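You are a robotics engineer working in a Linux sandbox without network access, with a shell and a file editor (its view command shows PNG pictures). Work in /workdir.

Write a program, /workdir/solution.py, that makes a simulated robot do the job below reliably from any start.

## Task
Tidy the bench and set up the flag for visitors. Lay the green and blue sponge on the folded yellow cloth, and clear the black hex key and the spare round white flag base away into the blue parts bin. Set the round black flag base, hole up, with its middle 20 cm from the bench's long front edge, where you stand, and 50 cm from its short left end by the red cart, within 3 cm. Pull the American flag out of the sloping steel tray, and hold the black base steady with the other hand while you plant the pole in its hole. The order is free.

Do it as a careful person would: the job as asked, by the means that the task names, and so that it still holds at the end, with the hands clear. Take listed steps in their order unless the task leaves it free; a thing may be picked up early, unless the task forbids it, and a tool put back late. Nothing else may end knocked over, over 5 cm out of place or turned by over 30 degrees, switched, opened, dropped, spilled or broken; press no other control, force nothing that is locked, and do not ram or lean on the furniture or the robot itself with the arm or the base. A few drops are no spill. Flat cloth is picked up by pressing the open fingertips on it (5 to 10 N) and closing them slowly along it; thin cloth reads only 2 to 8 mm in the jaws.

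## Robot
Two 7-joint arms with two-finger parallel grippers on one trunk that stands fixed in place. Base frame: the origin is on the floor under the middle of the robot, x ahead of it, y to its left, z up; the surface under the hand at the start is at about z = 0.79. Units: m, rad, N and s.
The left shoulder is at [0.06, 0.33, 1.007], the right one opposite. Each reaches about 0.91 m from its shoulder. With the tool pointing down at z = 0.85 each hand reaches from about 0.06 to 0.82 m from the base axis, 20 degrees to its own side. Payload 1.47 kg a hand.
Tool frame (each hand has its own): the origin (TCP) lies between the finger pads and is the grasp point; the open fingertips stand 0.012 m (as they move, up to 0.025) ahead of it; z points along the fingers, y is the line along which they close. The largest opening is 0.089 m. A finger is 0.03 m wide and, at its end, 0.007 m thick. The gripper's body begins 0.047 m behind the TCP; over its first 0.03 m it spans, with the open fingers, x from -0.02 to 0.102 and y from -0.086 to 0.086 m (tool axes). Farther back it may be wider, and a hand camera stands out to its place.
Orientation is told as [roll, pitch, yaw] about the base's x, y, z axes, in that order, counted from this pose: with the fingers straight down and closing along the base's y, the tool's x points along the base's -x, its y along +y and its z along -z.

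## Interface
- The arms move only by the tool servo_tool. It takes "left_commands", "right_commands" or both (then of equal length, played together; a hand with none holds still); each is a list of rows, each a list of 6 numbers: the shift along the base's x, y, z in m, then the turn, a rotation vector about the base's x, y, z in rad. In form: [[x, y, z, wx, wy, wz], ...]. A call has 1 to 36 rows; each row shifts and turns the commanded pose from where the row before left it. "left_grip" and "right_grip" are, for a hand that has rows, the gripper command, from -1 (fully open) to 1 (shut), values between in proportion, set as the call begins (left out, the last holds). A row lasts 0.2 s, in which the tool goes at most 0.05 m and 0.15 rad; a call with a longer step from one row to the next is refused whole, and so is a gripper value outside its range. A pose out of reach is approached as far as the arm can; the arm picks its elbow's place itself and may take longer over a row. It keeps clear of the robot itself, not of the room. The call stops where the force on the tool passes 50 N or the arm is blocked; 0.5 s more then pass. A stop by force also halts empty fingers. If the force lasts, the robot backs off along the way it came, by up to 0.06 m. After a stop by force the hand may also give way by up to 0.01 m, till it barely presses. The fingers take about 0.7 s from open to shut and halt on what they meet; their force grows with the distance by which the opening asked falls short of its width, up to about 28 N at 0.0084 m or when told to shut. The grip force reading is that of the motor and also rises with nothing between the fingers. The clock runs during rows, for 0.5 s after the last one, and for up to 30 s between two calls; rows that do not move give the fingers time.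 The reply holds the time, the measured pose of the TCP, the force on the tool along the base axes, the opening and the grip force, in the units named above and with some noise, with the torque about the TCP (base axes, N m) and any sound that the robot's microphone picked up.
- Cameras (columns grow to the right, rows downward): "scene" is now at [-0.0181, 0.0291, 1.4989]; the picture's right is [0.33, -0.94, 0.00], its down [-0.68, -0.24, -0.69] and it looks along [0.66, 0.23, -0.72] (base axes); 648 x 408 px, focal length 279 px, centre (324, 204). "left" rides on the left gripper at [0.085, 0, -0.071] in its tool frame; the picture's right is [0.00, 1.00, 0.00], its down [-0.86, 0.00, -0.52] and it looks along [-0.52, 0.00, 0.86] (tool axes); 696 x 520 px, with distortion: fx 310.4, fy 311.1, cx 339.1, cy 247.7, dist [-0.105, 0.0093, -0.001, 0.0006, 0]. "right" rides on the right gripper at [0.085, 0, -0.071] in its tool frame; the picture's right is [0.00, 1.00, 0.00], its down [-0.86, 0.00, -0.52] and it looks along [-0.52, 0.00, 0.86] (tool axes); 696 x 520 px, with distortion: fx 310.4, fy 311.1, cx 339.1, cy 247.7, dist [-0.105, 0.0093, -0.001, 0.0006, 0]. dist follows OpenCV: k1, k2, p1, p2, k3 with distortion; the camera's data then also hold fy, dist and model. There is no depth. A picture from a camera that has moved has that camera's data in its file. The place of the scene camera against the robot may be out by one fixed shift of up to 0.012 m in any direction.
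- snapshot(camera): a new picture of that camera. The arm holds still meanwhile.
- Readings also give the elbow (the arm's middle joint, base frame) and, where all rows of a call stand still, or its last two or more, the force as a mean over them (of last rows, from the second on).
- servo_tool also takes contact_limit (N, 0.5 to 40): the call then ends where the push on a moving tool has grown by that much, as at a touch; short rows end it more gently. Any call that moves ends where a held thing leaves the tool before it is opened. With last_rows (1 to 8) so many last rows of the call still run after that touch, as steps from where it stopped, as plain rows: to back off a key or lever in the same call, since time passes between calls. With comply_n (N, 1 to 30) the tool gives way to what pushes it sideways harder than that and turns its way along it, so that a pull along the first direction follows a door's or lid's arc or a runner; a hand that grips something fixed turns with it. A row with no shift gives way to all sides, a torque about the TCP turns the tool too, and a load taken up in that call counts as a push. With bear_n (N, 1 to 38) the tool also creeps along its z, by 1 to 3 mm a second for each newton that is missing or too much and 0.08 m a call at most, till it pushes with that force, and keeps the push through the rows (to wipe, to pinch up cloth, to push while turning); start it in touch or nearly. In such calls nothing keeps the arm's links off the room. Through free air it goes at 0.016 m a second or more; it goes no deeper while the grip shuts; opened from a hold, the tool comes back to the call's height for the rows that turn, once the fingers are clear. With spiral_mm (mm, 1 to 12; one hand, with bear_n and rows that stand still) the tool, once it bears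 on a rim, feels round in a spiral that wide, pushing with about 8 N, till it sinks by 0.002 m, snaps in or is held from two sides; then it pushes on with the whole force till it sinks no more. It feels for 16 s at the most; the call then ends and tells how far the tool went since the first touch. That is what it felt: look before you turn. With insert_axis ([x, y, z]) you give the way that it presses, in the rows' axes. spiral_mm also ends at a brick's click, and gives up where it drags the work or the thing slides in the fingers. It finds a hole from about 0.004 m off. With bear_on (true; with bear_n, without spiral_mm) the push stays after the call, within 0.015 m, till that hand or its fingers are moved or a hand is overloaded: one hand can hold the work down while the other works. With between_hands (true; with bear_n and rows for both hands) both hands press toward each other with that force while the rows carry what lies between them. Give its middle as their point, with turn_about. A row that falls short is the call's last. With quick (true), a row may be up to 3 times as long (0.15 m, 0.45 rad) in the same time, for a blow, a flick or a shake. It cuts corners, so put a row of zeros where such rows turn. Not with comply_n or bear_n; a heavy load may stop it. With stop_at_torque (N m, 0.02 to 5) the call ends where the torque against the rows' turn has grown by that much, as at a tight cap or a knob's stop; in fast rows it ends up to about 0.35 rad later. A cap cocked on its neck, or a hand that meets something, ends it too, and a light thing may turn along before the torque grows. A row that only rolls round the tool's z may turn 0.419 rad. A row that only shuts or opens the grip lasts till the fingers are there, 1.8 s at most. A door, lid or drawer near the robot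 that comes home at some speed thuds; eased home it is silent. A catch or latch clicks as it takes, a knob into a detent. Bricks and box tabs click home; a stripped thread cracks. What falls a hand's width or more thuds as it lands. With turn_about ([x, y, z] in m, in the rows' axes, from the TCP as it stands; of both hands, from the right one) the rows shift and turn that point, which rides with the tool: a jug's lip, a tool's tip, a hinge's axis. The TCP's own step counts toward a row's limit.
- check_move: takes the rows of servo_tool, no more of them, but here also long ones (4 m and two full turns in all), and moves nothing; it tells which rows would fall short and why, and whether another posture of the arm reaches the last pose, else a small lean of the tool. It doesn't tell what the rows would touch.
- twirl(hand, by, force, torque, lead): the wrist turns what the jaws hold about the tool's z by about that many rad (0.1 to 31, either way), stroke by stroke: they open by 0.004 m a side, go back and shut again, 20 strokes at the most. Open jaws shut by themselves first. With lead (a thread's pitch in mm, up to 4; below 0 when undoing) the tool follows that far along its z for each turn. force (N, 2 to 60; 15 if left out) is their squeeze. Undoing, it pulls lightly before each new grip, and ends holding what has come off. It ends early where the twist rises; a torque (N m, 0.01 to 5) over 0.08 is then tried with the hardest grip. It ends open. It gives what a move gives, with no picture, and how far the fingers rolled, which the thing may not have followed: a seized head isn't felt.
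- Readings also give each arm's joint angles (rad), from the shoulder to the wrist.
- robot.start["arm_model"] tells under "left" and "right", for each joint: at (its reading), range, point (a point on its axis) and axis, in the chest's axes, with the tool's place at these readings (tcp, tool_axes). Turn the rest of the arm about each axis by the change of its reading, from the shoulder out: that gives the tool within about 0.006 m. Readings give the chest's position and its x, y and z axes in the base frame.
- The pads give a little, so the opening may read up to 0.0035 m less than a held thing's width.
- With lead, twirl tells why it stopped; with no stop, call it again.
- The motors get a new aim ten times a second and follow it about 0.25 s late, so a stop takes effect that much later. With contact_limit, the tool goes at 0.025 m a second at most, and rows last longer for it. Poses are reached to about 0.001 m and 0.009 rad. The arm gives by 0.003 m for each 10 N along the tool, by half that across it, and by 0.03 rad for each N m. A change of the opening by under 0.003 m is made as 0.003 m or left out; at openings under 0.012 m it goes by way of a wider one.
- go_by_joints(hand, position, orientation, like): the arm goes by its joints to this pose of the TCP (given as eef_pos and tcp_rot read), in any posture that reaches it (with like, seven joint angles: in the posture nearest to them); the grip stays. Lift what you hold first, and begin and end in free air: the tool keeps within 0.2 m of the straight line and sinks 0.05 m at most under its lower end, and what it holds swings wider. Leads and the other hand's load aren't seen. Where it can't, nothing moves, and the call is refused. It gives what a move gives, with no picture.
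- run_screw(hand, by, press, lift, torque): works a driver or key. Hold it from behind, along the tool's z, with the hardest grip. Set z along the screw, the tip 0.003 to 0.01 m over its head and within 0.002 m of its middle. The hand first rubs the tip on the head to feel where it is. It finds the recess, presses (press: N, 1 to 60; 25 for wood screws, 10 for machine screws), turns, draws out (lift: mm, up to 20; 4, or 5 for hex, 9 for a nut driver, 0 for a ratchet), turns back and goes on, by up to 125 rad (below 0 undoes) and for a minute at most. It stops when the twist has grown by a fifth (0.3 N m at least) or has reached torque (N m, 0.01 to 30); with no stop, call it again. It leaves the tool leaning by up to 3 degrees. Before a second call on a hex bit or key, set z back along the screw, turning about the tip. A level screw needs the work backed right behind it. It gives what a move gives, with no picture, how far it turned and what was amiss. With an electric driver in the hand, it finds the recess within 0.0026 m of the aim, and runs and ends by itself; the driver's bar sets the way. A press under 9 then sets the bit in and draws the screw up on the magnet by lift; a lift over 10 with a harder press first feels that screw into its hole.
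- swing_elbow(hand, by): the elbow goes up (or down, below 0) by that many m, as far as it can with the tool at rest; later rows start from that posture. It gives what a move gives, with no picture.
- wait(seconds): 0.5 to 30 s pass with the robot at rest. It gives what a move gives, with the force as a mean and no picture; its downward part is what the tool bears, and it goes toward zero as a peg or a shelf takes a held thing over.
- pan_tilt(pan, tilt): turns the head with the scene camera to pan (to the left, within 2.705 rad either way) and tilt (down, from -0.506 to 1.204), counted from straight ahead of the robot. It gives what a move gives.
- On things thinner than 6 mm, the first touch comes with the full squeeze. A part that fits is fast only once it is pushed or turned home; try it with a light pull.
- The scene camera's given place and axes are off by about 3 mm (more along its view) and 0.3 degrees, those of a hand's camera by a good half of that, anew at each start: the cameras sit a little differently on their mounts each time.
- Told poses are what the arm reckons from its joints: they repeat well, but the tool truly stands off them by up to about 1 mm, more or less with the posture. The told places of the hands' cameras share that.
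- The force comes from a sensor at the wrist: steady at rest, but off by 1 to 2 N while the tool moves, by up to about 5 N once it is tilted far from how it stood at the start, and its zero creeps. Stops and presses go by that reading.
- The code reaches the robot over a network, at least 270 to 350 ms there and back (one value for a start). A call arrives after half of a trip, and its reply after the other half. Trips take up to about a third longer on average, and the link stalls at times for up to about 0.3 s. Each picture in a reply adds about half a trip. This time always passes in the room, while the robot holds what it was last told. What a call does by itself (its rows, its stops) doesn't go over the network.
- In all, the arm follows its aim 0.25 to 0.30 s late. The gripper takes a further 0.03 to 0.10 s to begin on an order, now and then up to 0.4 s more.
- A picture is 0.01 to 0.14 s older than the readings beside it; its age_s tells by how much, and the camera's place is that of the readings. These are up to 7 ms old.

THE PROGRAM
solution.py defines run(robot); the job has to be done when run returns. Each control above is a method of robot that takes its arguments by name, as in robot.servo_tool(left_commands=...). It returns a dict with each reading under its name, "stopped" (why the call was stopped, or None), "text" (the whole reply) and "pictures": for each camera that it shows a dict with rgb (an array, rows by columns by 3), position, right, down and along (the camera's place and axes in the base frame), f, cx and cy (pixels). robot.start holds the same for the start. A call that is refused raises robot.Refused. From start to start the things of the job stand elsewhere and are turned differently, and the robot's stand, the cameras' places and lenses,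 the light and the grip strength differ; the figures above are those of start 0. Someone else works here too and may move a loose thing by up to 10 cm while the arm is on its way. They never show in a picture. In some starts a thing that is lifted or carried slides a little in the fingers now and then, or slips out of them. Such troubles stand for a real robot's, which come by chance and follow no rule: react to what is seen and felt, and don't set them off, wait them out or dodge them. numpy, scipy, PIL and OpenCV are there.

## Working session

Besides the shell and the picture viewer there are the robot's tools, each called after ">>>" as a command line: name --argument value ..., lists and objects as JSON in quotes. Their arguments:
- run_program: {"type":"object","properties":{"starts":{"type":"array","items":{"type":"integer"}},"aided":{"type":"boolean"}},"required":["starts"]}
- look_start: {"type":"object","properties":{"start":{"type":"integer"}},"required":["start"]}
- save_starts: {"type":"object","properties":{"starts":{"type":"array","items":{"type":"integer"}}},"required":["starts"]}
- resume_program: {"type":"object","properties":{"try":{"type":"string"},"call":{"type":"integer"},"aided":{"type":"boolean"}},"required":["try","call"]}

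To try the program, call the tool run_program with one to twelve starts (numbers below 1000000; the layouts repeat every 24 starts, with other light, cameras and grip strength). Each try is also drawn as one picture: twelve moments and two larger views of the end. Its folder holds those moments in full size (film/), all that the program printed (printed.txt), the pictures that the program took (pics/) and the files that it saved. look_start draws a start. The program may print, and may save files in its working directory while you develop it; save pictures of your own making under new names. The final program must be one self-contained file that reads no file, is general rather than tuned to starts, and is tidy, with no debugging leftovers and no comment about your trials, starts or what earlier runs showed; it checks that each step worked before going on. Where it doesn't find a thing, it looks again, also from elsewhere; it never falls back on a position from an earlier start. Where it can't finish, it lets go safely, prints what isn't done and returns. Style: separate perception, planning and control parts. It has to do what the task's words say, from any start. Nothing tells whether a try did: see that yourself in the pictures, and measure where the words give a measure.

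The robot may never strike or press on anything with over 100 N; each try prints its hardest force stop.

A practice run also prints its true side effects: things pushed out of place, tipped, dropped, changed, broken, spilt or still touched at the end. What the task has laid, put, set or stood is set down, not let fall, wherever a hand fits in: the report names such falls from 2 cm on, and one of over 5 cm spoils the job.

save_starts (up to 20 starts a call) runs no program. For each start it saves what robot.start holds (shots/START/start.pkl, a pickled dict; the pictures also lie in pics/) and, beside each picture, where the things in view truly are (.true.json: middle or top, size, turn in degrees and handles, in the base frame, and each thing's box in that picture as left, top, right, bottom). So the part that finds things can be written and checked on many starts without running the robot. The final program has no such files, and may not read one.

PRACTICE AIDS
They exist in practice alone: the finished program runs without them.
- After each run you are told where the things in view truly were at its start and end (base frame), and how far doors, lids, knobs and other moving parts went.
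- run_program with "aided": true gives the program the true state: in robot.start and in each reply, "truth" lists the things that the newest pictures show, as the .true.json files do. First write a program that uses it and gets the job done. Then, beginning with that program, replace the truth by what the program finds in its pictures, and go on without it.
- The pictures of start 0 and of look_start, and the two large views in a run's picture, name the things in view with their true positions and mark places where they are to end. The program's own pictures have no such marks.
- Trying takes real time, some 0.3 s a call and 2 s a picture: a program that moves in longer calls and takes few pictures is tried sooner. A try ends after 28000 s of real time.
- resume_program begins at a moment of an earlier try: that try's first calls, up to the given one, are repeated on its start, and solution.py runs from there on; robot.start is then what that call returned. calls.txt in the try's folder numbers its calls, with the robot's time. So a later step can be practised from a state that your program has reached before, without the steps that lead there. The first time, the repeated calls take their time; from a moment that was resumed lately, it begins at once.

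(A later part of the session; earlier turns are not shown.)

```bash
cd /workdir; cat src/p3_planning.py
```

```text
# ======================================================================================
# Planning
# ======================================================================================

FULL_STRETCH, FULL_FOLD = 0.722, 2.92


class Arm:
    """Kinematics of one arm, for many postures at once."""

    def __init__(self, start, side):
        model = start["arm_model"][side]
        chest, axes = np.array(start["chest position"]), np.array(start["chest axes"])
        self.side = side
        self.rest = np.array(model["at"])
        self.low, self.high = np.array(model["range"]).T
        self.points = np.array(model["point"]) @ axes + chest
        self.axes = unit(np.array(model["axis"]) @ axes)
        self.cross = np.cross(np.eye(3), self.axes[:, None, :])
        self.tcp = np.array(model["tcp"]) @ axes + chest
        self.tool = Rotation.from_matrix((np.array(model["tool_axes"]) @ axes).T).as_matrix()
        self.shoulder, upper, elbow, wrist = self.points[1:5]
        forearm = self.axes[4] * np.sign(self.axes[4] @ (elbow - wrist))
        flange = self.tcp + self.tool[:, 2] * ((wrist - self.tcp) @ self.tool[:, 2])
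        hull = [(1, (self.shoulder + upper) / 2, 0.115), (2, upper, 0.08), (2, elbow, 0.115)]
        hull += [(3, wrist + forearm * d, r) for d, r in
                 ((0.30, 0.10), (0.24, 0.07), (0.18, 0.06), (0.12, 0.065), (0.06, 0.08))]
        hull += [(4, wrist, 0.088), (5, (wrist + flange) / 2 + self.tool[:, 2] * 0.02, 0.062),
                 (5, flange, 0.055), (5, flange + self.tool[:, 2] * 0.04, 0.047)]
        self.hull_links, self.hull_points, self.hull_radii = (np.array(part) for part in zip(*hull))

    def links(self, q):
        rotation, shift = np.tile(np.eye(3), (len(q), 1, 1)), np.zeros((len(q), 3))
        rotations, shifts = [], []
        for i, k in enumerate(self.cross):
            angle = (q[:, i] - self.rest[i])[:, None, None]
            joint = np.eye(3) + np.sin(angle) * k + (1 - np.cos(angle)) * (k @ k)
            shift = shift + np.einsum("nij,nj->ni", rotation, self.points[i] - joint @ self.points[i])
            rotation = rotation @ joint
            rotations.append(rotation)
            shifts.append(shift)
        return np.stack(rotations, 1), np.stack(shifts, 1)

    def pose(self, q):
        rotations, shifts = self.links(np.atleast_2d(q))
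        return rotations[:, 6] @ self.tcp + shifts[:, 6], rotations[:, 6] @ self.tool

    def jacobian(self, q):
        rotations, shifts = self.links(q)
        point = rotations[:, 6] @ self.tcp + shifts[:, 6]
        axes = np.einsum("nkij,kj->nki", rotations, self.axes)
        pivots = np.einsum("nkij,kj->nki", rotations, self.points) + shifts
        columns = np.concatenate([np.cross(axes, point[:, None] - pivots), axes], 2)
        return point, rotations[:, 6] @ self.tool, columns.transpose(0, 2, 1)

    def spheres(self, q):
        rotations, shifts = self.links(np.atleast_2d(q))
        centres = np.einsum("nkij,kj->nki", rotations[:, self.hull_links], self.hull_points)
        centres += shifts[:, self.hull_links]
        return np.concatenate([centres, np.broadcast_to(self.hull_radii[:, None], (*centres.shape[:2], 1))], 2)

    def solve(self, points, axes, seeds, steps=12, free_roll=False):
        """Postures near the seeds that reach the poses, and which of them do."""
        q = np.array(seeds, float)
        for _ in range(steps):
            point, rotation, jacobian = self.jacobian(q)
            error = np.c_[points - point, turn_between(rotation, axes)]
            damped = jacobian @ jacobian.transpose(0, 2, 1) + 2e-4 * np.eye(6)
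            change = np.einsum("nji,nj->ni", jacobian, np.linalg.solve(damped, error[..., None])[..., 0])
            q += change * np.minimum(1, 0.35 / (np.abs(change).max(1, keepdims=True) + 1e-9))
            q[:, :6] = np.clip(q[:, :6], self.low[:6], self.high[:6])
        if free_roll:
            q[:, 6] = wrap(q[:, 6])
        inside = (np.minimum(q - self.low, self.high - q).min(1) > 0.06) & (q[:, 3] < FULL_FOLD)
        return q, inside & (np.linalg.norm(error, axis=1) < 0.001)

    def seeds(self, points, axes, swivel):
        """Elbow-up postures that point toward the poses, the elbow swung aside by swivel."""
        to = points - self.shoulder
        q = np.tile([0.0, 0.2, -swivel, 1.5, 0.0, 1.1, 0.0], (len(points), 1))
        q[:, 0] = np.arctan2(to[:, 1], to[:, 0]) * self.axes[0, 2] + 0.7 * swivel
        _, rotation, jacobian = self.jacobian(q)
        tilt = np.array([align(a, b) for a, b in zip(rotation[:, :, 2], axes[:, :, 2])])
        roll = np.einsum("ni,ni->n", turn_between(tilt @ rotation, axes),
                         np.einsum("nij,nj->ni", tilt, jacobian[:, 3:, 6]))
        q[:, 6] = roll
        return q

    def stretch(self, points, axes):
        """How far from the shoulder the wrist would be at these poses."""
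        return np.linalg.norm(points - 0.247 * axes[..., 2] - self.shoulder, axis=-1)

    def strain(self, q):
        """Cost of postures near a joint's end, near a singularity or with the elbow swung far."""
        room = np.minimum(q - self.low, self.high - q)
        agility = np.linalg.svd(self.jacobian(q)[2], compute_uv=False)[:, -1]
        return (4 * np.maximum(0.35 - room, 0).sum(1) + 30 * np.maximum(0.07 - agility, 0)
                + 0.15 * np.abs(q[:, 2]) + 0.04 * np.abs(q[:, 4]) + 0.02 * np.abs(q[:, 6]))


class Room:
    """Obstacles: convex solids, as their half spaces, and spheres."""

    def __init__(self, solids, spheres):
        most = max(len(planes) for planes in solids)
        self.planes = np.array([np.resize(planes, (most, 4)) for planes in solids], np.float32)
        self.spheres = np.reshape(spheres, (-1, 4)).astype(np.float32)

    def gaps(self, spheres):
        """For each set of spheres, the least gap to any obstacle."""
        gaps = []
        for chunk in np.array_split(spheres.astype(np.float32), 1 + len(spheres) // 100):
            centres = chunk[..., :3].reshape(-1, 3)
            heights = centres @ self.planes[..., :3].reshape(-1, 3).T + self.planes[..., 3].ravel()
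            nearest = heights.reshape(len(centres), len(self.planes), -1).max(2).min(1)
            if len(self.spheres):
                squares = ((centres ** 2).sum(1)[:, None] + (self.spheres[:, :3] ** 2).sum(1)
                           - 2 * centres @ self.spheres[:, :3].T)
                nearest = np.minimum(nearest, (np.sqrt(np.abs(squares)) - self.spheres[:, 3]).min(1))
            gaps.append((nearest.reshape(chunk.shape[:2]) - chunk[..., 3]).min(1))
        return np.concatenate(gaps)

    def blocks(self, eyes, target):
        """Which lines of sight to the target an obstacle cuts."""
        along = np.linspace(0.1, 0.9, 25)[None, :, None]
        line = eyes[:, None] + along * (target - eyes[:, None])
        return self.gaps(np.concatenate([line, np.full((*line.shape[:2], 1), 0.004)], 2)) < 0


@dataclass
class Hand:
    """How a hand is set: its opening, and the spheres of what it holds in the tool's frame."""
    opening: float
    load: np.ndarray = field(default_factory=lambda: np.zeros((0, 4)))

    def spheres(self, points, axes):
        """The palm's spheres, the fingers' and the load's, at many poses."""
        def placed(local):
            centres = np.einsum("nij,kj->nki", axes, local[:, :3]) + points[:, None]
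            return np.concatenate([centres, np.broadcast_to(local[:, 3:], (*centres.shape[:2], 1))], 2)
        return placed(palm_spheres(self.opening)), placed(np.vstack([finger_spheres(self.opening), self.load]))

    def gaps(self, room, points, axes, working=False):
        """Least gap at each pose. At work, the fingers and the load may be down on the bench."""
        palm, ends = self.spheres(points, axes)
        everything = np.concatenate([palm, ends], 1)
        low = palm if working else everything
        return np.minimum(room.gaps(everything), (low[..., 2] - low[..., 3]).min(1) - BENCH_Z)


def whole_arm(arm, hand, joints, point, axes):
    """The spheres of an arm with its hand and load."""
    palm, ends = hand.spheres(point[None], axes[None])
    return np.vstack([arm.spheres(joints)[0], palm[0], ends[0]])


@dataclass
class Stance:
    """A working pose of a hand, the way back from it, and the posture at the end of that way."""
    point: np.ndarray
    axes: np.ndarray
    back: np.ndarray
    cost: float = 0.0
    target: object = None
    working_joints: np.ndarray = None
    joints: np.ndarray = None

    def is_like(self, other):
        return np.abs(self.axes - other.axes).max() < 0.12 and np.abs(self.point - other.point).max() < 0.012


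def crowding(gaps, wanted):
    return 3 * (np.maximum(wanted - gaps, 0) / wanted) ** 2


def settle(arm, hand, room, options, thorough=False, near=None, keep=90):
    """The options that the arm can take without touching anything, the best first.
    With a posture `near`, those count as better that the joints reach from there by a short way."""
    if not options:
        return []
    points, axes, backs, costs = (np.array([getattr(o, k) for o in options]) for k in ("point", "axes", "back", "cost"))
    gaps = np.min([hand.gaps(room, points + t * backs, axes, True) for t in (0, 0.15, 0.3, 0.5, 0.75)], 0)
    gaps = np.minimum(gaps, hand.gaps(room, points + backs, axes) - 0.005)
    stretch = arm.stretch(points, axes)
    costs = costs + crowding(gaps, 0.02)
    usable = np.flatnonzero((gaps > 0.001) & (stretch < FULL_STRETCH))
    usable = usable[np.argsort((costs + 25 * np.maximum(stretch - 0.68, 0))[usable])]
    stances = []
    for first in range(0, min(len(usable), 4 * keep), keep):
        batch = usable[first:first + keep]
        seeds = [arm.seeds(points[batch], axes[batch], swivel) for swivel in (0.0, 0.7, -0.7, 1.4)]
        if near is not None:
            seeds += [np.tile(near + twist * np.array([0, 0, 0, 0, 1, 0, -1]), (len(batch), 1)) for twist in (0, -1, 1)]
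        index = np.tile(batch, len(seeds))
        working, good = arm.solve(points[index], axes[index], np.vstack(seeds), 25, free_roll=True)
        index, working = index[good], working[good]
        if not len(index):
            continue
        middle, good = arm.solve(points[index] + backs[index] / 2, axes[index], working, 8)
        above, also = arm.solve(points[index] + backs[index], axes[index], middle, 8)
        link_gaps = np.min([room.gaps(arm.spheres(q)[:, 1:]) for q in (working, middle, above)], 0)
        total = costs[index] + np.maximum(arm.strain(working), arm.strain(above)) + crowding(link_gaps, 0.03)
        if near is not None:
            total += 0.7 * np.abs(above - near).max(1)
        for k in np.flatnonzero(good & also & (link_gaps > 0)):
            stances.append(replace(options[index[k]], cost=total[k], working_joints=working[k], joints=above[k]))
        if stances and not thorough and min(s.cost for s in stances) < costs[batch].max() + 0.5:
            break
    return sorted(stances, key=lambda stance: stance.cost)


def distinct(stances):
    """The first of each group of stances that are much alike."""
    kept = []
    for stance in stances:
        if not any(stance.is_like(other) for other in kept):
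            kept.append(stance)
    return kept


def parking_joints(arm):
    """A posture in which the hand waits high up, out to its own side."""
    outward = np.sign(arm.shoulder[1])
    points = np.array([arm.shoulder + (0.27, 0.24 * outward, 0.15)])
    axes = tool_axes(np.pi + 0.7 * outward)[None]
    return arm.solve(points, axes, arm.seeds(points, axes, 0.0), 30, free_roll=True)[0][0]


def posture_gaps(arm, hand, room, q):
    links = arm.spheres(q)[:, 1:]
    link_gaps = np.minimum(room.gaps(links), (links[..., 2] - links[..., 3]).min(1) - BENCH_Z)
    return np.minimum(link_gaps + 0.01, hand.gaps(room, *arm.pose(q)))


def find_path(arm, hand, room, start, goal, passed):
    """Postures from start to goal between which the joints may run straight; None if there are none.
    Postures that the arm has passed may serve again."""

    def free(a, b, gap_a, gap_b, margin):
        count = 3 + int(np.abs(b - a).max() / 0.025)
        q = np.linspace(a, b, count)
        points = arm.pose(q)[0]
        run = np.r_[0, np.cumsum(np.linalg.norm(np.diff(points, axis=0), axis=1))]
        wanted = np.minimum(margin, np.minimum(gap_a - 0.003 + 0.1 * run, gap_b - 0.003 + 0.1 * run[::-1]))
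        return bool(np.all(posture_gaps(arm, hand, room, q) >= wanted))

    def waypoints(scatter):
        blends = np.linspace(start, goal, 5)
        if scatter:
            blends = np.repeat(blends, 3, 0) + np.random.default_rng(0).normal(0, scatter, (15, 7))
        points, axes = arm.pose(blends)
        inward = unit((arm.shoulder - points) * (1, 1, 0))
        shifts = list(itertools.product((0.0, 0.07, 0.16, 0.3), (0.0, 0.1, 0.22)))
        targets = np.vstack([points + UP * rise + inward * pull for rise, pull in shifts])
        q, good = arm.solve(targets, np.tile(axes, (len(shifts), 1, 1)), np.tile(blends, (len(shifts), 1)), 20)
        return q[good]

    def search(nodes, margin):
        nodes = np.vstack([start, goal, nodes])
        gaps = posture_gaps(arm, hand, room, nodes)
        usable = [i for i in range(1, len(nodes)) if i == 1 or gaps[i] > margin]
        weights = np.array([1, 1, 0.5, 0.8, 0.3, 0.4, 0.2])
        spans = np.linalg.norm((nodes[:, None] - nodes[None]) * weights, axis=2) + 0.3
        queue = [(spans[0, i] + spans[i, 1] * (i != 1), spans[0, i], i, (0,)) for i in usable]
        heapq.heapify(queue)
        reached = {0}
        for _ in range(600):
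            while queue and queue[0][2] in reached:
                heapq.heappop(queue)
            if not queue:
                break
            _, length, i, trail = heapq.heappop(queue)
            if not free(nodes[trail[-1]], nodes[i], gaps[trail[-1]], gaps[i], margin):
                continue
            if i == 1:
                return [nodes[k] for k in trail + (1,)]
            reached.add(i)
            for k in usable:
                if k not in reached:
                    cost = length + spans[i, k]
                    heapq.heappush(queue, (cost + spans[k, 1] * (k != 1), cost, k, trail + (i,)))
        return None

    if free(start, goal, *posture_gaps(arm, hand, room, np.array([start, goal])), 0.035):
        return [start, goal]
    for scatter, margin in ((0, 0.035), (0, 0.02), (0.35, 0.015)):
        path = search(np.vstack([waypoints(scatter), *passed]), margin)
        if path:
            return path
    return None


def split_path(arm, path):
    """The same path in hops along which the tool keeps near a straight line."""
    hops = []
    for a, b in zip(path, path[1:]):
        points = arm.pose(np.linspace(a, b, 15))[0]
        stray = np.linalg.norm(points - np.linspace(points[0], points[-1], 15), axis=1).max()
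        if stray > 0.12 or points[:, 2].min() < points[[0, -1], 2].min() - 0.03:
            hops += split_path(arm, [a, (a + b) / 2, b])
< truncated lines 301-329 >
...ides[:, None, None] * np.cross(UP, unit(run + 1e-9)) + rises[:, None] * UP)
    turned = np.broadcast_to((turn(shares[:, None] * spin) @ axes)[:, None, None], (*points.shape, 3))
    gaps = hand.gaps(room, points.reshape(-1, 3), turned.reshape(-1, 3, 3), True).reshape(points.shape[:3])
    stretch = arm.stretch(points, turned)
    costs = (20 * rises + 2 * np.abs(asides[:, None]) + crowding(gaps, 0.025) + 3 * ~on_top(bench, points, 0.05)
             + 40 * np.maximum(stretch - 0.69, 0))
    tight = gaps < np.minimum(0.008, 0.15 * np.linalg.norm(points - point, axis=-1) - 0.002)
    costs[tight | (stretch > FULL_STRETCH)] = np.inf
    first = (0, middle, max(int(round((point[2] - floor - rises[0]) / cell)), -1))
    cells = cheapest_way(costs, first, lambda c: c[:2] == (len(shares) - 1, middle)
                         and points[c][2] > setting.point[2] + 0.025)
    return cells and (np.array([points[c] for c in cells]), np.array([turned[c] for c in cells]))


def can_follow(arm, room, joints, points, axes):
    """Whether the arm, from a posture, can take its tool through these poses with its links in the clear."""
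    postures = [joints]
    for point, turned in zip(points, axes):
        (posture,), (good,) = arm.solve(point[None], turned[None], postures[-1][None], 6)
        if not good:
            return False
        postures.append(posture)
    dev_log("route ends at", postures[-1].round(2))  #DEV
    return room.gaps(arm.spheres(np.array(postures))[:, 1:]).min() > 0


def way_up(hand, room, point, axes, height):
    """The shift that raises a hand by a height, slanting where something is over or beside it."""
    ways = height * (UP + np.vstack([np.zeros(3), ring(0.7, 0, 8)]))
    gaps = np.min([hand.gaps(room, point + t * ways, np.tile(axes, (len(ways), 1, 1)), True) - 0.01 * t
                   for t in (0.2, 0.4, 0.7, 1)], 0)
    return ways[np.argmax(np.minimum(gaps, 0.003))]


def pinch(spot, floor, yaw, pitch, roll, width, opening):
    """The pose that shuts the fingertips on `spot`, their lowest corner at the height `floor`."""
    axes = tool_axes(yaw, pitch, roll)
    corners = np.vstack([box((-0.015, 0.015), (-w / 2 - 0.006, w / 2 + 0.006), (fingertip(w),))
                         for w in (width, opening)])
    anchor = axes @ (0.007 * np.clip(pitch / 0.3, -1, 1), 0, fingertip(width) - 0.005)
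    return np.r_[spot[:2] - anchor[:2], floor - (corners @ axes.T)[:, 2].min()], axes


def ways_back(axes, rise):
    """Straight up, or at some cost slanting away as the hand leans."""
    lean = -axes[:, 2] * (1, 1, 0)
    return [(UP * rise, 0.0)] + ([((UP + 1.3 * lean) * rise, 0.1)] if np.linalg.norm(lean) > 0.15 else [])


def pinch_options(spots, floor, yaws, pitches, rolls, width, opening):
    """Stances for each spot (with its cost) and each way of holding the hand; the first pitch is best."""
    options = []
    for (spot, cost), yaw, pitch, roll in itertools.product(spots, yaws, np.radians(pitches), np.radians(rolls)):
        point, axes = pinch(spot, floor, yaw, pitch, roll, width, opening)
        cost += 1.2 * abs(abs(pitch) - np.radians(abs(pitches[0]))) + 0.5 * max(-pitch, 0) + 5 * abs(roll)
        options += [Stance(point, axes, back, cost + extra) for back, extra in ways_back(axes, 0.11)]
    return options


@dataclass
class Jaws:
    """The openings with which a thing is met, squeezed and let go, and the most that it reads when held."""
    meet: float
    squeeze: float
    release: float
    widest: float


def jaws_for(name, place=None):
    if name == "sponge":
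        width = place.form[1]
        return Jaws(width + 0.024, 0.55 * width, width + 0.016, width + 0.005)
    return Jaws(0.026, 0.0, 0.018, 0.009) if name in THIN else Jaws(0.05, 0.0, 0.04, 0.03)


def grasp_options(name, place):
    """The stances in which a thing can be taken."""
    z, opening = place.point[2], jaws_for(name, place).meet
    both_ways = (place.yaw, place.yaw + np.pi)
    if name == "sponge":
        length, width, height = place.form
        spots = [(place.to_base((s * length, 0, 0)), 2.5 * abs(s)) for s in (0, -0.17, 0.17)]
        return pinch_options(spots, z + max(0.003, height - 0.03), both_ways,
                             (0, 15, 30, 42, -15, -30, -42), (0, -9, 9, -18, 18), width - 0.01, opening)
    if name == "key":
        spots = [(place.to_base((s, 0, 0)), 20 * abs(s - 0.008)) for s in (0.008, -0.006, 0.02, -0.02)]
        return pinch_options(spots, z + 0.001, both_ways, (22, 0, 32, 42, -22, -32, -42), (0,), KEY_THICK, opening)
    return pinch_options([(place.point, 0.0)], z + 0.012, np.arange(24) * np.pi / 12,
                         (0, 12, 24, 36, -12, -24), (0,), 0.024, opening)


def load_spheres(name, place):
    """Spheres that fill a thing where it lies."""
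    if name == "sponge":
        size = np.array(place.form)
        radius = size.min() / 2
        axes = [np.linspace(-s / 2 + radius, s / 2 - radius, int(round(s / radius)) - 1) for s in size]
        local = box(*axes) + UP * size[2] / 2
    elif name == "key":
        radius = 0.004
        local = np.array([(a, 0, 0.003) for a in np.linspace(-1, 1, 8) * (KEY_LONG / 2 - 0.002)]
                         + [(KEY_LONG / 2, place.form * b, 0.003) for b in (0.016, KEY_SHORT - 0.003)])
    elif name == "flag":
        radius = 0.004
        local = box(np.linspace(0, POLE_LENGTH, 24) - POLE_GRIP, (0,), (0.003,))
    else:
        radius = 0.005
        local = ring(DISC_RADIUS - radius, 0.004, 12)
    return np.c_[place.to_base(local), np.full(len(local), radius)]


@dataclass
class Hold:
    """A thing in a hand: where it lay, and the pose in which it was taken."""
    name: str
    place: Place
    point: np.ndarray
    axes: np.ndarray

    def spheres(self):
        spheres = load_spheres(self.name, self.place)
        return np.c_[(spheres[:, :3] - self.point) @ self.axes, spheres[:, 3]]

    def setting_options(self, targets):
        """Stances that put the thing, as level as it lay, at each place (with its cost)."""
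        options = []
        for target, cost in targets:
            spin = turn(UP * (target.yaw - self.place.yaw))
            point = target.point + spin @ (self.point - self.place.point)
            options.append(Stance(point, spin @ self.axes, UP * 0.12, cost, target))
        return options


def spots_near(point, reach, cost):
    """The point itself, and at a cost others round it; each with every turn."""
    spots = [(point, 0.0)] + [(point + step, cost) for step in ring(reach, 0, 4)]
    return [(Place(spot, yaw), extra) for spot, extra in spots for yaw in np.arange(18) * np.pi / 9]


def spots_in_bin(name, bin_place):
    if name == "key":
        return [(Place(bin_place.to_base((0.004 + s, 0, z)), bin_place.yaw + flip), 40 * abs(s) + cost)
                for s in (0, -0.006, 0.006) for flip in (0, np.pi)
                for z, cost in ((0.005, 0.0), (0.011, 0.3), (0.017, 0.6), (0.024, 1.4), (0.034, 5.0), (0.048, 7.0))]
    return [(Place(bin_place.to_base((0.004 + s, 0, 0.012)), bin_place.yaw + yaw), 10 * abs(s))
            for s in (0, -0.015, 0.015) for yaw in np.arange(24) * np.pi / 12]


def clear_spots(bench, room, middle):
    """The roomiest spots on the bench near the given middle, each with every turn."""
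    points = bench.to_base(box(np.arange(0.08, 0.36, 0.03), np.arange(-0.75, -0.2, 0.03), (0,)))
    gaps = room.gaps(np.c_[points + UP * 0.004, np.zeros(len(points))][:, None])
    costs = 20 * np.maximum(0.11 - gaps, 0) + 3 * np.abs(points[:, 1]) + np.linalg.norm(points - middle, axis=1)
    best = []
    for i in np.argsort(costs):
        if len(best) < 10 and all(np.linalg.norm(points[i] - points[k]) > 0.04 for k in best):
            best.append(i)
    return [(Place(points[i], yaw), costs[i]) for i in best for yaw in np.arange(12) * np.pi / 6]


def follow_thing(name, stance, before, after):
    """A stance carried along with the thing that it is meant for; None if that has moved far."""
    angle = 0.0 if name in ("white", "black") else wrap(after.yaw - before.yaw, np.pi)
    if after.distance(before) > 0.014 or abs(angle) > 0.25:
        return None
    spin = turn(UP * angle)
    return replace(stance, point=after.point + spin @ (stance.point - before.point), axes=spin @ stance.axes)


POLE_OPENING, BASE_OPENING = 0.034, 0.046
HOVER, DRAG = 0.06, 0.07
SLANT = np.radians(48)


def pole_options(pole):
    """Stances that take the bare pole at a slant, the camera below the hand."""
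    options = []
    for bearing, slant, (distance, cost) in itertools.product(np.radians(np.arange(-60, 61, 15)), (48, 56),
                                                              ((POLE_GRIP, 0.0), (POLE_GRIP + 0.012, 0.3))):
        axes = align(UP, pole.axis) @ tool_axes(bearing, np.radians(slant))
        options.append(Stance(pole.at(distance) - 0.011 * axes[:, 2], axes, -0.07 * unit(axes[:, 2] * (1, 1, 0.5)),
                              cost + 0.6 * abs(bearing + 0.15) + 0.02 * (slant - 48)))
    return options


def lifting_options(pole, for_planting):
    """Stances that take a fallen pole from above: so that it sits as one from the tray does, or in any way."""
    yaw, slope = np.arctan2(pole.axis[1], pole.axis[0]), np.degrees(np.arcsin(pole.axis[2]))
    if for_planting:
        shifts, ways = (0, -0.015, 0.015, 0.03), [(yaw, slope - np.array([42, 34, 27]))]
    else:
        pitches = np.array([22, 0, 32, 42, -22, -32, -42])
        shifts, ways = (0.03, 0.01, -0.015, -0.045, -0.07), [(yaw, pitches + slope), (yaw + np.pi, pitches - slope)]
    options = []
    for shift, (bearing, pitches) in itertools.product(shifts, ways):
        spot = pole.at(POLE_GRIP + shift)
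        floor = BENCH_Z + 0.001 if spot[2] < BENCH_Z + 0.012 else spot[2] - POLE_RADIUS
        options += pinch_options([(spot, 25 * abs(shift - shifts[0]))], floor, [bearing], pitches, (0,),
                                 2 * POLE_RADIUS, jaws_for("flag").meet)
    return options


def dragging_options(pole, bench, room):
    """Stances that put the shut fingertips on the lying flag's cloth, with room to draw it away from the pole."""
    spots = [(pole.at(0.2) + out * pole.fly, 10 * out) for out in (0.04, 0.06, 0.09)]
    options = pinch_options(spots, BENCH_Z + 0.002, np.arange(12) * np.pi / 6, (0, 15, 30), (0,), 0.0, 0.0)
    ends = np.array([option.point + DRAG * pole.fly for option in options])
    gaps = Hand(0.0).gaps(room, ends, np.array([option.axes for option in options]), True)
    return list(itertools.compress(options, (gaps > 0.005) & on_top(bench, ends, 0.03)))


def as_lying(held):
    """The hold with which a pole, given in the tool's frame, is laid down level."""
    axis = TOOL_DOWN @ held.axis
    axes = align(axis, unit(axis * (1, 1, 0))) @ TOOL_DOWN
    under = axes @ held.at(POLE_GRIP) - UP * POLE_RADIUS
    under[2] = min(under[2], (box((-0.015, 0.015), (0,), (fingertip(0),)) @ axes.T)[:, 2].min())
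    return Hold("flag", Place(under, np.arctan2(axis[1], axis[0])), np.zeros(3), axes)


def sits_well(held):
    """Whether a pole, given in the tool's frame, can be planted as it is held."""
    return 0.55 < np.arccos(-held.axis[2]) < 1.2 and 0.075 < np.linalg.norm(held.tip) < 0.15


def waiting_options(arm):
    """Stances in which a hand waits with the flag upright, out to its own side."""
    return [Stance(arm.shoulder + (0.5, 0.2 * np.sign(arm.shoulder[1]), 0.17), tool_axes(bearing, SLANT), np.zeros(3))
            for bearing in np.radians(np.arange(-20, 81, 20))]


def steadying_options(place):
    """Stances that hold a base's boss from the side with the fingertips, leaving the hole free."""
    options = []
    for bearing in np.radians(np.arange(20, 171, 10)):
        point = place.point + UP * 0.047 - 0.003 * heading(bearing)
        axes = tool_axes(bearing, np.radians(47))
        options += [Stance(point, axes, UP * 0.08 - reach * heading(bearing), cost, bearing)
                    for reach, cost in ((0.055, 0.0), (0.03, 0.5))]
    return options


def planting_options(held, axes, place, opposite, room):
    """Stances with the held pole upright on the floor of the base's hole, well apart from the other hand.
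    Those count as better from whose way back the hand's camera sees the base."""
    upright = align(axes @ held.axis, UP) @ axes
    upright = turn(-UP * np.arctan2(upright[1, 2], upright[0, 2])) @ upright
    options = []
    for apart in np.radians(np.arange(90, 151, 10)):
        bearing = opposite - apart
        turned = turn(UP * bearing) @ upright
        point = place.point + UP * (BOSS_HEIGHT - HOLE_DEPTH) - turned @ held.tip
        back = UP * (HOLE_DEPTH + HOVER) - 0.085 * heading(bearing)
        eye = point + back + tool_axes(bearing, SLANT) @ CAMERA_AT
        rim = [place.point - DISC_RADIUS * heading(bearing + aside) for aside in (-1.4, -0.7, 0, 0.7, 1.4)]
        hidden = np.mean([room.blocks(eye[None], spot) for spot in rim])
        options.append(Stance(point, turned, back, 2 * abs(apart - np.radians(120)) + 2 * hidden))
    return options


def base_outlook(planting, place, slant):
    """The pose, as high as a planting's way back and at no greater slant, from which the camera sees the base."""
    bearing = np.arctan2(planting.axes[1, 2], planting.axes[0, 2])
    axes = turn(heading(bearing + np.pi / 2) * max(np.arccos(-planting.axes[2, 2]) - slant, 0)) @ planting.axes
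    eye = axes @ CAMERA_AT
    distance = (planting.point + planting.back + eye - place.point)[2] / -axes[2, 2]
    return place.point - distance * axes[:, 2] - eye, axes


class HoleGuess:
    """Where the hole may be, about a first estimate, given the spots at which the pole didn't go in."""

    def __init__(self, spread=0.001, play=0.0006):
        steps = np.arange(-20, 21) * 0.0002
        self.spots = box(steps, steps, (0,))[:, :2]
        self.odds = np.exp(-np.linalg.norm(self.spots, axis=1) / spread)
        self.play = play

    def rule_out(self, spot):
        self.odds *= 1 - 0.85 * np.exp(-(np.linalg.norm(self.spots - spot, axis=1) / self.play) ** 4)

    def best(self):
        side = int(np.sqrt(len(self.odds)))
        return self.spots[np.argmax(cv2.GaussianBlur(self.odds.reshape(side, side), (0, 0), 2))]


def viewing_options(target, distance, bearings, pitches, room):
    """Stances from which the hand's camera sees a point just past the fingertips; the first pitch is best."""
    sight = unit((-0.36, 0, 0.93))
    options = []
    for yaw, pitch, reach in itertools.product(bearings, np.radians(pitches), (1, 0.75)):
        axes = tool_axes(yaw, pitch)
        point = target - axes @ (CAMERA_AT + sight * distance * reach)
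        options.append(Stance(point, axes, np.zeros(3), 0.8 * abs(pitch - np.radians(pitches[0])) + 1 - reach))
    eyes = np.array([o.point + o.axes @ CAMERA_AT for o in options])
    return [o for o, hidden in zip(options, room.blocks(eyes, target + UP * 0.04)) if not hidden]
```

```bash
cd /workdir; sed -n 1,400p src/p5_job.py
```

```text
# ======================================================================================
# The job
# ======================================================================================

WORDS = {"sponge": "the sponge", "cloth": "the cloth", "bin": "the parts bin", "key": "the hex key",
         "white": "the white base", "black": "the black base", "flag": "the flag"}
TASKS = {"sponge": "laying the sponge on the cloth", "key": "putting the hex key in the bin",
         "white": "putting the white base in the bin", "black": "setting the black base in its place",
         "flag": "planting the flag"}
RESTS_ON = {"sponge": ("cloth",), "key": (), "white": ("key",), "black": (), "flag": ()}
LOOKOUTS = ((0.42, -0.68), (0.28, -0.28), (0.22, -0.58), (0.50, -0.42), (0.38, -0.10), (0.15, -0.85))
ALL_ROUND = np.arange(12) * np.pi / 6
TOWARD_TRAY = [("left", bearing) for bearing in (-0.75, -0.1, 0.35, -1.05, -0.4, 0.6, 1.2)]
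TOWARD_BASE = [("left", -0.9), ("right", 1.3), ("right", 0.9), ("left", -0.5), ("left", -1.4), ("right", 1.8)]


def other(side):
    return SIDES[1 - SIDES.index(side)]


class Worker:
    """Looking and getting about."""

    def __init__(self, robot):
        self.body = Body(robot)
        self.scene = None
        self.start = robot.start
        self.failed = []
        self.passed = {side: [] for side in SIDES}

    def free_hands(self):
        return [side for side in SIDES if self.body.holds[side] is None]

    def balanced(self, view):
        return view.balance(lambda points: on_top(self.scene.bench, points, 0.01))

    def view(self, camera, picture=None):
        """A view of the bench, without what the robot, its load and the tray hide."""
        view = View(picture or self.body.picture(camera), self.body.in_the_way(camera), self.scene.tray)
        hold = self.body.holds[camera]
        if hold:
            margin = 0.003 if isinstance(hold, Pole) else 0.008
            view.hide(carry(hold.spheres(), *self.body.pose(camera)) + (0, 0, 0, margin))
        return self.balanced(view)

    def room(self, side, without=(), alone=False):
        spheres = np.zeros((0, 4)) if alone else self.body.spheres(other(side)) + (0, 0, 0, 0.005)
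        return Room(self.scene.solids(without), spheres)

    def stances(self, side, hand, room, options, **how):
        """The options that can be taken, the best first; those like a failed one count as worse."""
        options = [replace(o, cost=o.cost + 1.5 * sum(o.is_like(f) for f in self.failed)) for o in options]
        return settle(self.body.arms[side], hand, room, options, **how)

    def travel(self, side, joints):
        """Takes an arm to a posture by a free way, which is planned anew if the arm strays from it."""
        body, arm = self.body, self.body.arms[side]
        for _ in range(3):
            points, axes = arm.pose(np.array([body.joints(side), joints]))
            if (np.abs(joints - body.joints(side)).max() < 0.2 and np.linalg.norm(points[0] - points[1]) < 0.002
                    and np.abs(axes[0] - axes[1]).max() < 0.01):
                return
            path = find_path(arm, body.hand(side), self.room(side), body.joints(side), joints, self.passed[side][-8:])
            if path is None:
                raise Mishap(f"there is no free way for the {side} arm")
            self.passed[side] += path[:-1]
            if body.follow(side, path):
                return
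            dev_log("ASTRAY", body.joints(side), path)  #DEV
        raise Mishap(f"the {side} arm did not get where it was sent")

    def rise(self, side):
        """Takes a hand that is down at the bench up into free air."""
        point, axes = self.body.pose(side)
        height = BENCH_Z + 0.14 - point[2]
        if height > 0.015:
            way = way_up(self.body.hand(side), self.room(side), point, axes, height)
            self.body.shift(side, way, step=0.005, limit=6)

    def park(self, side):
        self.travel(side, parking_joints(self.body.arms[side]))

    def go_to(self, side, stance, opening):
        """Brings a hand, so far open, to the way back from a stance; the other one makes room."""
        self.park(other(side))
        self.body.grip(side, opening)
        self.travel(side, stance.joints)

    def aim(self, target, sides, bearings=ALL_ROUND, pitches=(-8, 10, 30, 50), distance=0.36):
        """Brings one of the hands' cameras to bear on a point. Tells which, or None if none can."""
        choices = []
        for side in sides:
            options = viewing_options(target, distance, bearings, pitches, self.room(side, ("flag",), True))
            choices += [(stance.cost + 0.15 * np.abs(stance.joints - self.body.joints(side)).max(), side, stance)
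                        for stance in self.stances(side, self.body.hand(side), self.room(side, alone=True), options)]
        if not choices:
            return None
        _, side, stance = min(choices, key=lambda choice: choice[0])
        self.park(other(side))
        self.travel(side, stance.joints)
        return side

    def notice(self, names, views, area=None):
        """Updates the places of those of the things that the views show, and names them."""
        seen = []
        for name in FINDERS:
            if name in names:
                place = self.scene.find(name, views, area)
                dev_seen(self, name, place)  #DEV
                if place:
                    self.scene.places[name] = place
                    seen.append(name)
        return seen

    def review_supports(self, view):
        """Updates the places of the cloth and the bin, if a view shows them whole or shows them gone."""
        for name in SUPPORTS.keys() & self.scene.places.keys():
            place = self.scene.find(name, [view], around(self.scene.places[name].point, 0.17))
            if place and (place.quality > 0.9 or self.scene.is_gone(name, view)):
                dev_seen(self, name, place)  #DEV
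                self.scene.places[name] = place

    def search(self, name, near=None):
        """Looks for a thing near a point, then all over the bench and from several sides."""
        self.scene.places.pop(name, None)
        targets = ([] if near is None else [near]) + [self.scene.bench.to_base((*spot, 0)) for spot in LOOKOUTS]
        for bearings, target in itertools.product((ALL_ROUND, (0.9, 1.4), (-0.9, -1.4)), targets):
            side = self.aim(target, self.free_hands(), bearings)
            if side:
                view = self.view(side)
                self.review_supports(view)
                if self.notice([name], [view]):
                    return
        raise Mishap(f"{WORDS[name]} was not found")

    def bench_from(self, pictures):
        views = [View(picture, self.body.in_the_way(camera)) for camera, picture in pictures.items()]
        return find_bench([view.balance(lambda p: (np.abs(p[..., 0] - 0.56) < 0.14) & (np.abs(p[..., 1]) < 0.4))
                           for view in views])

    def survey(self):
        """Finds the bench and what is on it."""
        pictures = {side: self.start["pictures"][side] for side in SIDES}
        bench = self.bench_from(pictures)
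        for pan in (0.5, 0.1, 0.9):
            if bench is None:
                self.body.call("pan_tilt", pan=pan, tilt=0.95)
                bench = self.bench_from({camera: self.body.picture(camera) for camera in ("scene", *SIDES)})
        if bench is None:
            raise Mishap("the bench was not found")
        self.scene = Scene(bench)
        dev_bench(self)  #DEV
        self.notice(FINDERS, [self.view(side, picture) for side, picture in pictures.items()])
        for side in sorted(SIDES, key=lambda s: -abs(self.body.pose(s)[0][1])):
            self.park(side)
        for spot in LOOKOUTS[:2]:
            missing = [name for name in FINDERS if name not in self.scene.places]
            side = missing and self.aim(bench.to_base((*spot, 0)), SIDES)
            if side:
                self.notice(missing, [self.view(side)])


class Tidier(Worker):
    """Taking things and setting them down."""

    def targets(self, name):
        if HOMES[name] is None:
            return spots_near(self.scene.goal(), 0.012, 1.0)
        home = self.scene.places[HOMES[name]]
        if name == "sponge":
            return spots_near(home.point + UP * CLOTH[2], 0.015, 0.5)
        return spots_in_bin(name, home)

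    def free_spots(self, name):
        return clear_spots(self.scene.bench, self.room("left", (name,), True), self.scene.goal())

    def settings(self, side, hold, targets, joints):
        """The stances that set a load down at the targets; those far from the posture `joints` count as worse."""
        hand = Hand(jaws_for(hold.name, hold.place).release, hold.spheres())
        room = self.room(side, (hold.name, *RESTS_ON[hold.name]), True)
        return sorted((replace(setting, cost=setting.cost + 0.2 * np.abs(setting.working_joints - joints).max())
                       for setting in self.stances(side, hand, room, hold.setting_options(targets))),
                      key=lambda setting: setting.cost)

    def choose(self, name, targets):
        """The cost, the hand and the grasp with which a thing is best brought to one of the targets."""
        place = self.scene.places[name]
        hand, options = Hand(jaws_for(name, place).meet), grasp_options(name, place)
        plans = []
        for side in self.free_hands():
            grasps = self.stances(side, hand, self.room(side, (name,), True), options, thorough=True)
            for grasp in distinct(grasps)[:24]:
                if plans and grasp.cost + 0.3 > min(plan[0] for plan in plans):
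                    break
                hold = Hold(name, place, grasp.point, grasp.axes)
                settings = self.settings(side, hold, targets, grasp.working_joints)
                if settings:
                    plans.append((grasp.cost + settings[0].cost, side, grasp))
        return min(plans, key=lambda plan: plan[0], default=None)

    def plan_move(self, name, may_relay):
        """The hand and the grasp for a thing, and whether it goes by way of a free spot; None if there are none."""
        direct = self.choose(name, self.targets(name))
        if may_relay and (direct is None or direct[0] > 5.5):
            relay = self.choose(name, self.free_spots(name))
            if relay and (direct is None or relay[0] + 2 < direct[0]):
                return *relay[1:], True
        return direct and (*direct[1:], False)

    def check_place(self, side, name, stance):
        """Looks at the thing that a stance is meant for. Gives the stance, corrected, or None if it has moved."""
        planned, view = self.scene.places[name], self.view(side)
        if self.notice([name], [view], around(planned.point, 0.05 if name == "sponge" else 0.03)):
            return follow_thing(name, stance, planned, self.scene.places[name])
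        if not self.scene.is_gone(name, view):
            return stance
        if not self.notice([name], [view]):
            self.search(name, planned.point)
        return None

    def descend(self, side, name, grasp):
        """Brings the open fingers down round a thing, for a thin one not quite. False if they meet something."""
        self.body.glide(side, grasp.point + grasp.back, grasp.axes)
        return self.body.glide(side, grasp.point + UP * 0.005 * (name in THIN), step=0.004, limit=4)

    def close_on(self, side, name, grasp):
        """Shuts the fingers, for a thin thing right down on what it lies on. Tells whether they hold it."""
        body, jaws = self.body, jaws_for(name, self.scene.places.get(name))
        if name in THIN:
            body.glide(side, grasp.point - UP * 0.005, step=0.001, limit=3)
            body.shift(side, -UP * 0.0012)
        body.grip(side, jaws.squeeze)
        if body.grips(side) and body.width(side) < jaws.widest:
            return True
        body.grip(side, jaws.meet)
        return False

    def take(self, side, name, grasp):
        """Picks a thing up. False if it is no longer where the grasp was planned."""
        body = self.body
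        self.go_to(side, grasp, jaws_for(name, self.scene.places[name]).meet)
        grasp = self.check_place(side, name, grasp)
        if grasp is None:
            return False
        if (self.descend(side, name, grasp) and not self.scene.is_gone(name, self.view(side))
                and self.close_on(side, name, grasp)):
            body.holds[side] = Hold(name, self.scene.places.pop(name), *body.pose(side))
            body.shift(side, grasp.back * 0.012 / grasp.back[2], step=0.004)
            return True
        self.failed.append(grasp)
        body.glide(side, grasp.point + grasp.back)
        if not self.notice([name], [self.view(side)]):
            self.search(name, grasp.point)
        return False

    def carry(self, side, targets):
        """Takes what a hand holds to over one of the targets, low above the bench where it can. Tells the setting."""
        body, arm, hold = self.body, self.body.arms[side], self.body.holds[side]
        settings = self.settings(side, hold, targets, body.joints(side))
        if not settings:
            raise Mishap(f"there is no room to set {WORDS[hold.name]} down")
        self.park(other(side))
        room, floor = self.room(side), hold.point[2] - hold.place.point[2] + BENCH_Z
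        for setting in distinct(settings)[:6] if body.pose(side)[0][2] < floor + 0.13 else ():
            route = setting.cost < settings[0].cost + 1.5 and low_route(
                arm, body.hand(side), room, self.scene.bench, body.pose(side), setting, floor)
            dev_log("route", route and np.round((route[0][:, 2] - floor) * 100).astype(int))  #DEV
            if route and can_follow(arm, self.room(side, ("trunk",)), body.joints(side), *route):
                dev_plan(hold.name + " low", side, setting)  #DEV
                if body.trace(side, *route, 0.011) and np.linalg.norm(body.pose(side)[0] - route[0][-1]) < 0.008:
                    dev_log("arrived at", body.joints(side).round(2))  #DEV
                    return setting
                break
        dev_plan(hold.name + " HIGH", side, settings[0])  #DEV
        self.rise(side)
        self.travel(side, settings[0].joints)
        return settings[0]

    def lower(self, side, setting):
        """Lowers what a hand holds till it rests, and lets go. False if it meets something on the way."""
        body, hold = self.body, self.body.holds[side]
        body.glide(side, np.r_[setting.point[:2], body.pose(side)[0][2]], setting.axes)
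        if body.glide(side, setting.point + UP * 0.025, step=0.004, limit=4):
            body.glide(side, setting.point - UP * 0.006, step=0.0015, limit=2.5)
        height = body.pose(side)[0][2] - setting.point[2]
        dev_log("set down at", round(height, 4))  #DEV
        if height < 0.021:
            body.let_go(side, jaws_for(hold.name, hold.place).release)
            body.shift(side, UP * 0.03, step=0.01)
        body.glide(side, setting.point + setting.back)
        return body.holds[side] is None

    def put(self, side, relay):
        """Sets down what a hand holds, where it belongs or on a free spot, and looks where it lies."""
        hold = self.body.holds[side]
        name, home = hold.name, None if relay else HOMES[hold.name]
        for _ in range(4):
            setting = self.carry(side, self.free_spots(name) if relay else self.targets(name))
            if home is None or not self.scene.is_gone(home, self.view(side)):
                if self.lower(side, setting):
                    return self.check_setting(side, hold, setting.target, home)
                self.failed.append(setting)
            if home:
                self.rise(side)
                self.search(home, setting.target.point)
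        raise Mishap(f"{WORDS[name]} could not be set down")

    def check_setting(self, side, hold, target, home):
        """Finds a thing that was just let go. Low in the bin it may be out of sight."""
        view = self.view(side)
        stayed = home is None or not self.scene.is_gone(home, view)
        if not stayed:
            self.search(home, target.point)
        if stayed and self.notice([hold.name], [view], around(target.point, 0.06)):
            return
        if stayed and home == "bin":
            self.scene.places[hold.name] = replace(target, form=hold.place.form)
        else:
            self.search(hold.name, target.point)

    def clear_hands(self):
        """After a mishap: sets down what is held and raises the hands off the bench."""
        for side in SIDES:
            if isinstance(self.body.holds[side], Hold):
                self.put(side, relay=True)
            if self.body.holds[side] is None and self.body.width(side) < 0.01:
                self.body.grip(side, 0.02)
            self.rise(side)

    def bring(self, name):
        """Brings a thing to where it belongs, even if it is moved or slips. If it fell there, it is set down anew."""
        last_seen, fell, relays, dead_ends = None, False, 0, 0
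        for tries in range(10):
            for needed in filter(None, (HOMES[name], name)):
                if needed not in self.scene.places:
                    self.search(needed, last_seen)
            home = self.scene.is_home(name)
            wanted = fell or not self.scene.is_home(name, neatly=tries < 3)
            plan = wanted and self.plan_move(name, relays < 2 and not home)
            if home and not plan:
                return
            if not plan:
                dead_ends += 1
                if dead_ends > 1:
                    raise Mishap(f"no hand can get at {WORDS[name]}")
                self.search(name, self.scene.places[name].point)
                continue
            (side, grasp, relay), fell = plan, False
            dev_plan(name, side, grasp, relay)  #DEV
            try:
                if self.take(side, name, grasp):
                    relays += relay
                    self.put(side, relay)
            except Mishap as mishap:
                print(f"With {WORDS[name]}: {mishap}.")
                last_seen, fell = np.r_[self.body.pose(side)[0][:2], BENCH_Z], isinstance(mishap, Slip)
                self.failed.append(grasp)
                self.clear_hands()
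        raise Mishap("too many tries failed")


class Planter(Tidier):
    """Taking the flag with the left hand, and planting it while the right one holds the base."""

    def __init__(self, robot):
        super().__init__(robot)
        self.flag_left_tray = False

    def park(self, side):
        if isinstance(self.body.holds[side], Pole):
            for stance in self.stances(side, self.body.hand(side), self.room(side, alone=True),
                                       waiting_options(self.body.arms[side]), near=self.body.joints(side))[:1]:
                return self.travel(side, stance.joints)
        return super().park(side)

    def free_spots(self, name):
        """The flag is laid with its heavy end away from the bench's front edge, best where the left hand gets it."""
        if name != "flag":
            return super().free_spots(name)
        hand, room, spots = Hand(jaws_for("flag").meet), self.room("left", ("flag",), True), []
        for spot, cost in super().free_spots(name):
            if np.cos(spot.yaw - self.scene.bench.yaw) > -0.1:
                grasps = self.stances("left", hand, room, lifting_options(Pole.lying(spot), for_planting=True))
                spots.append((spot, cost + (grasps[0].cost if grasps else 10)))
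        return spots

    def check_setting(self, side, hold, target, home):
        if hold.name != "flag":
            super().check_setting(side, hold, target, home)

    def close_view(self, side):
        """A view for the pole, which stands in front of everything but the camera's own hand."""
        return self.balanced(View(self.body.picture(side), self.body.own_hand(side)))

    def find_pole(self, outlooks, guess, reach, lean):
        """A standing pole near the guess, from two views at least half a radian apart; None if there is none."""
        planes = []
        for hand, bearing in outlooks:
            side = self.aim(guess.at(0.09), [hand], [bearing], (54, 45, 62), 0.27)
            plane = side and sight_pole(self.close_view(side), guess, (0.035, 0.15), reach, lean)
```

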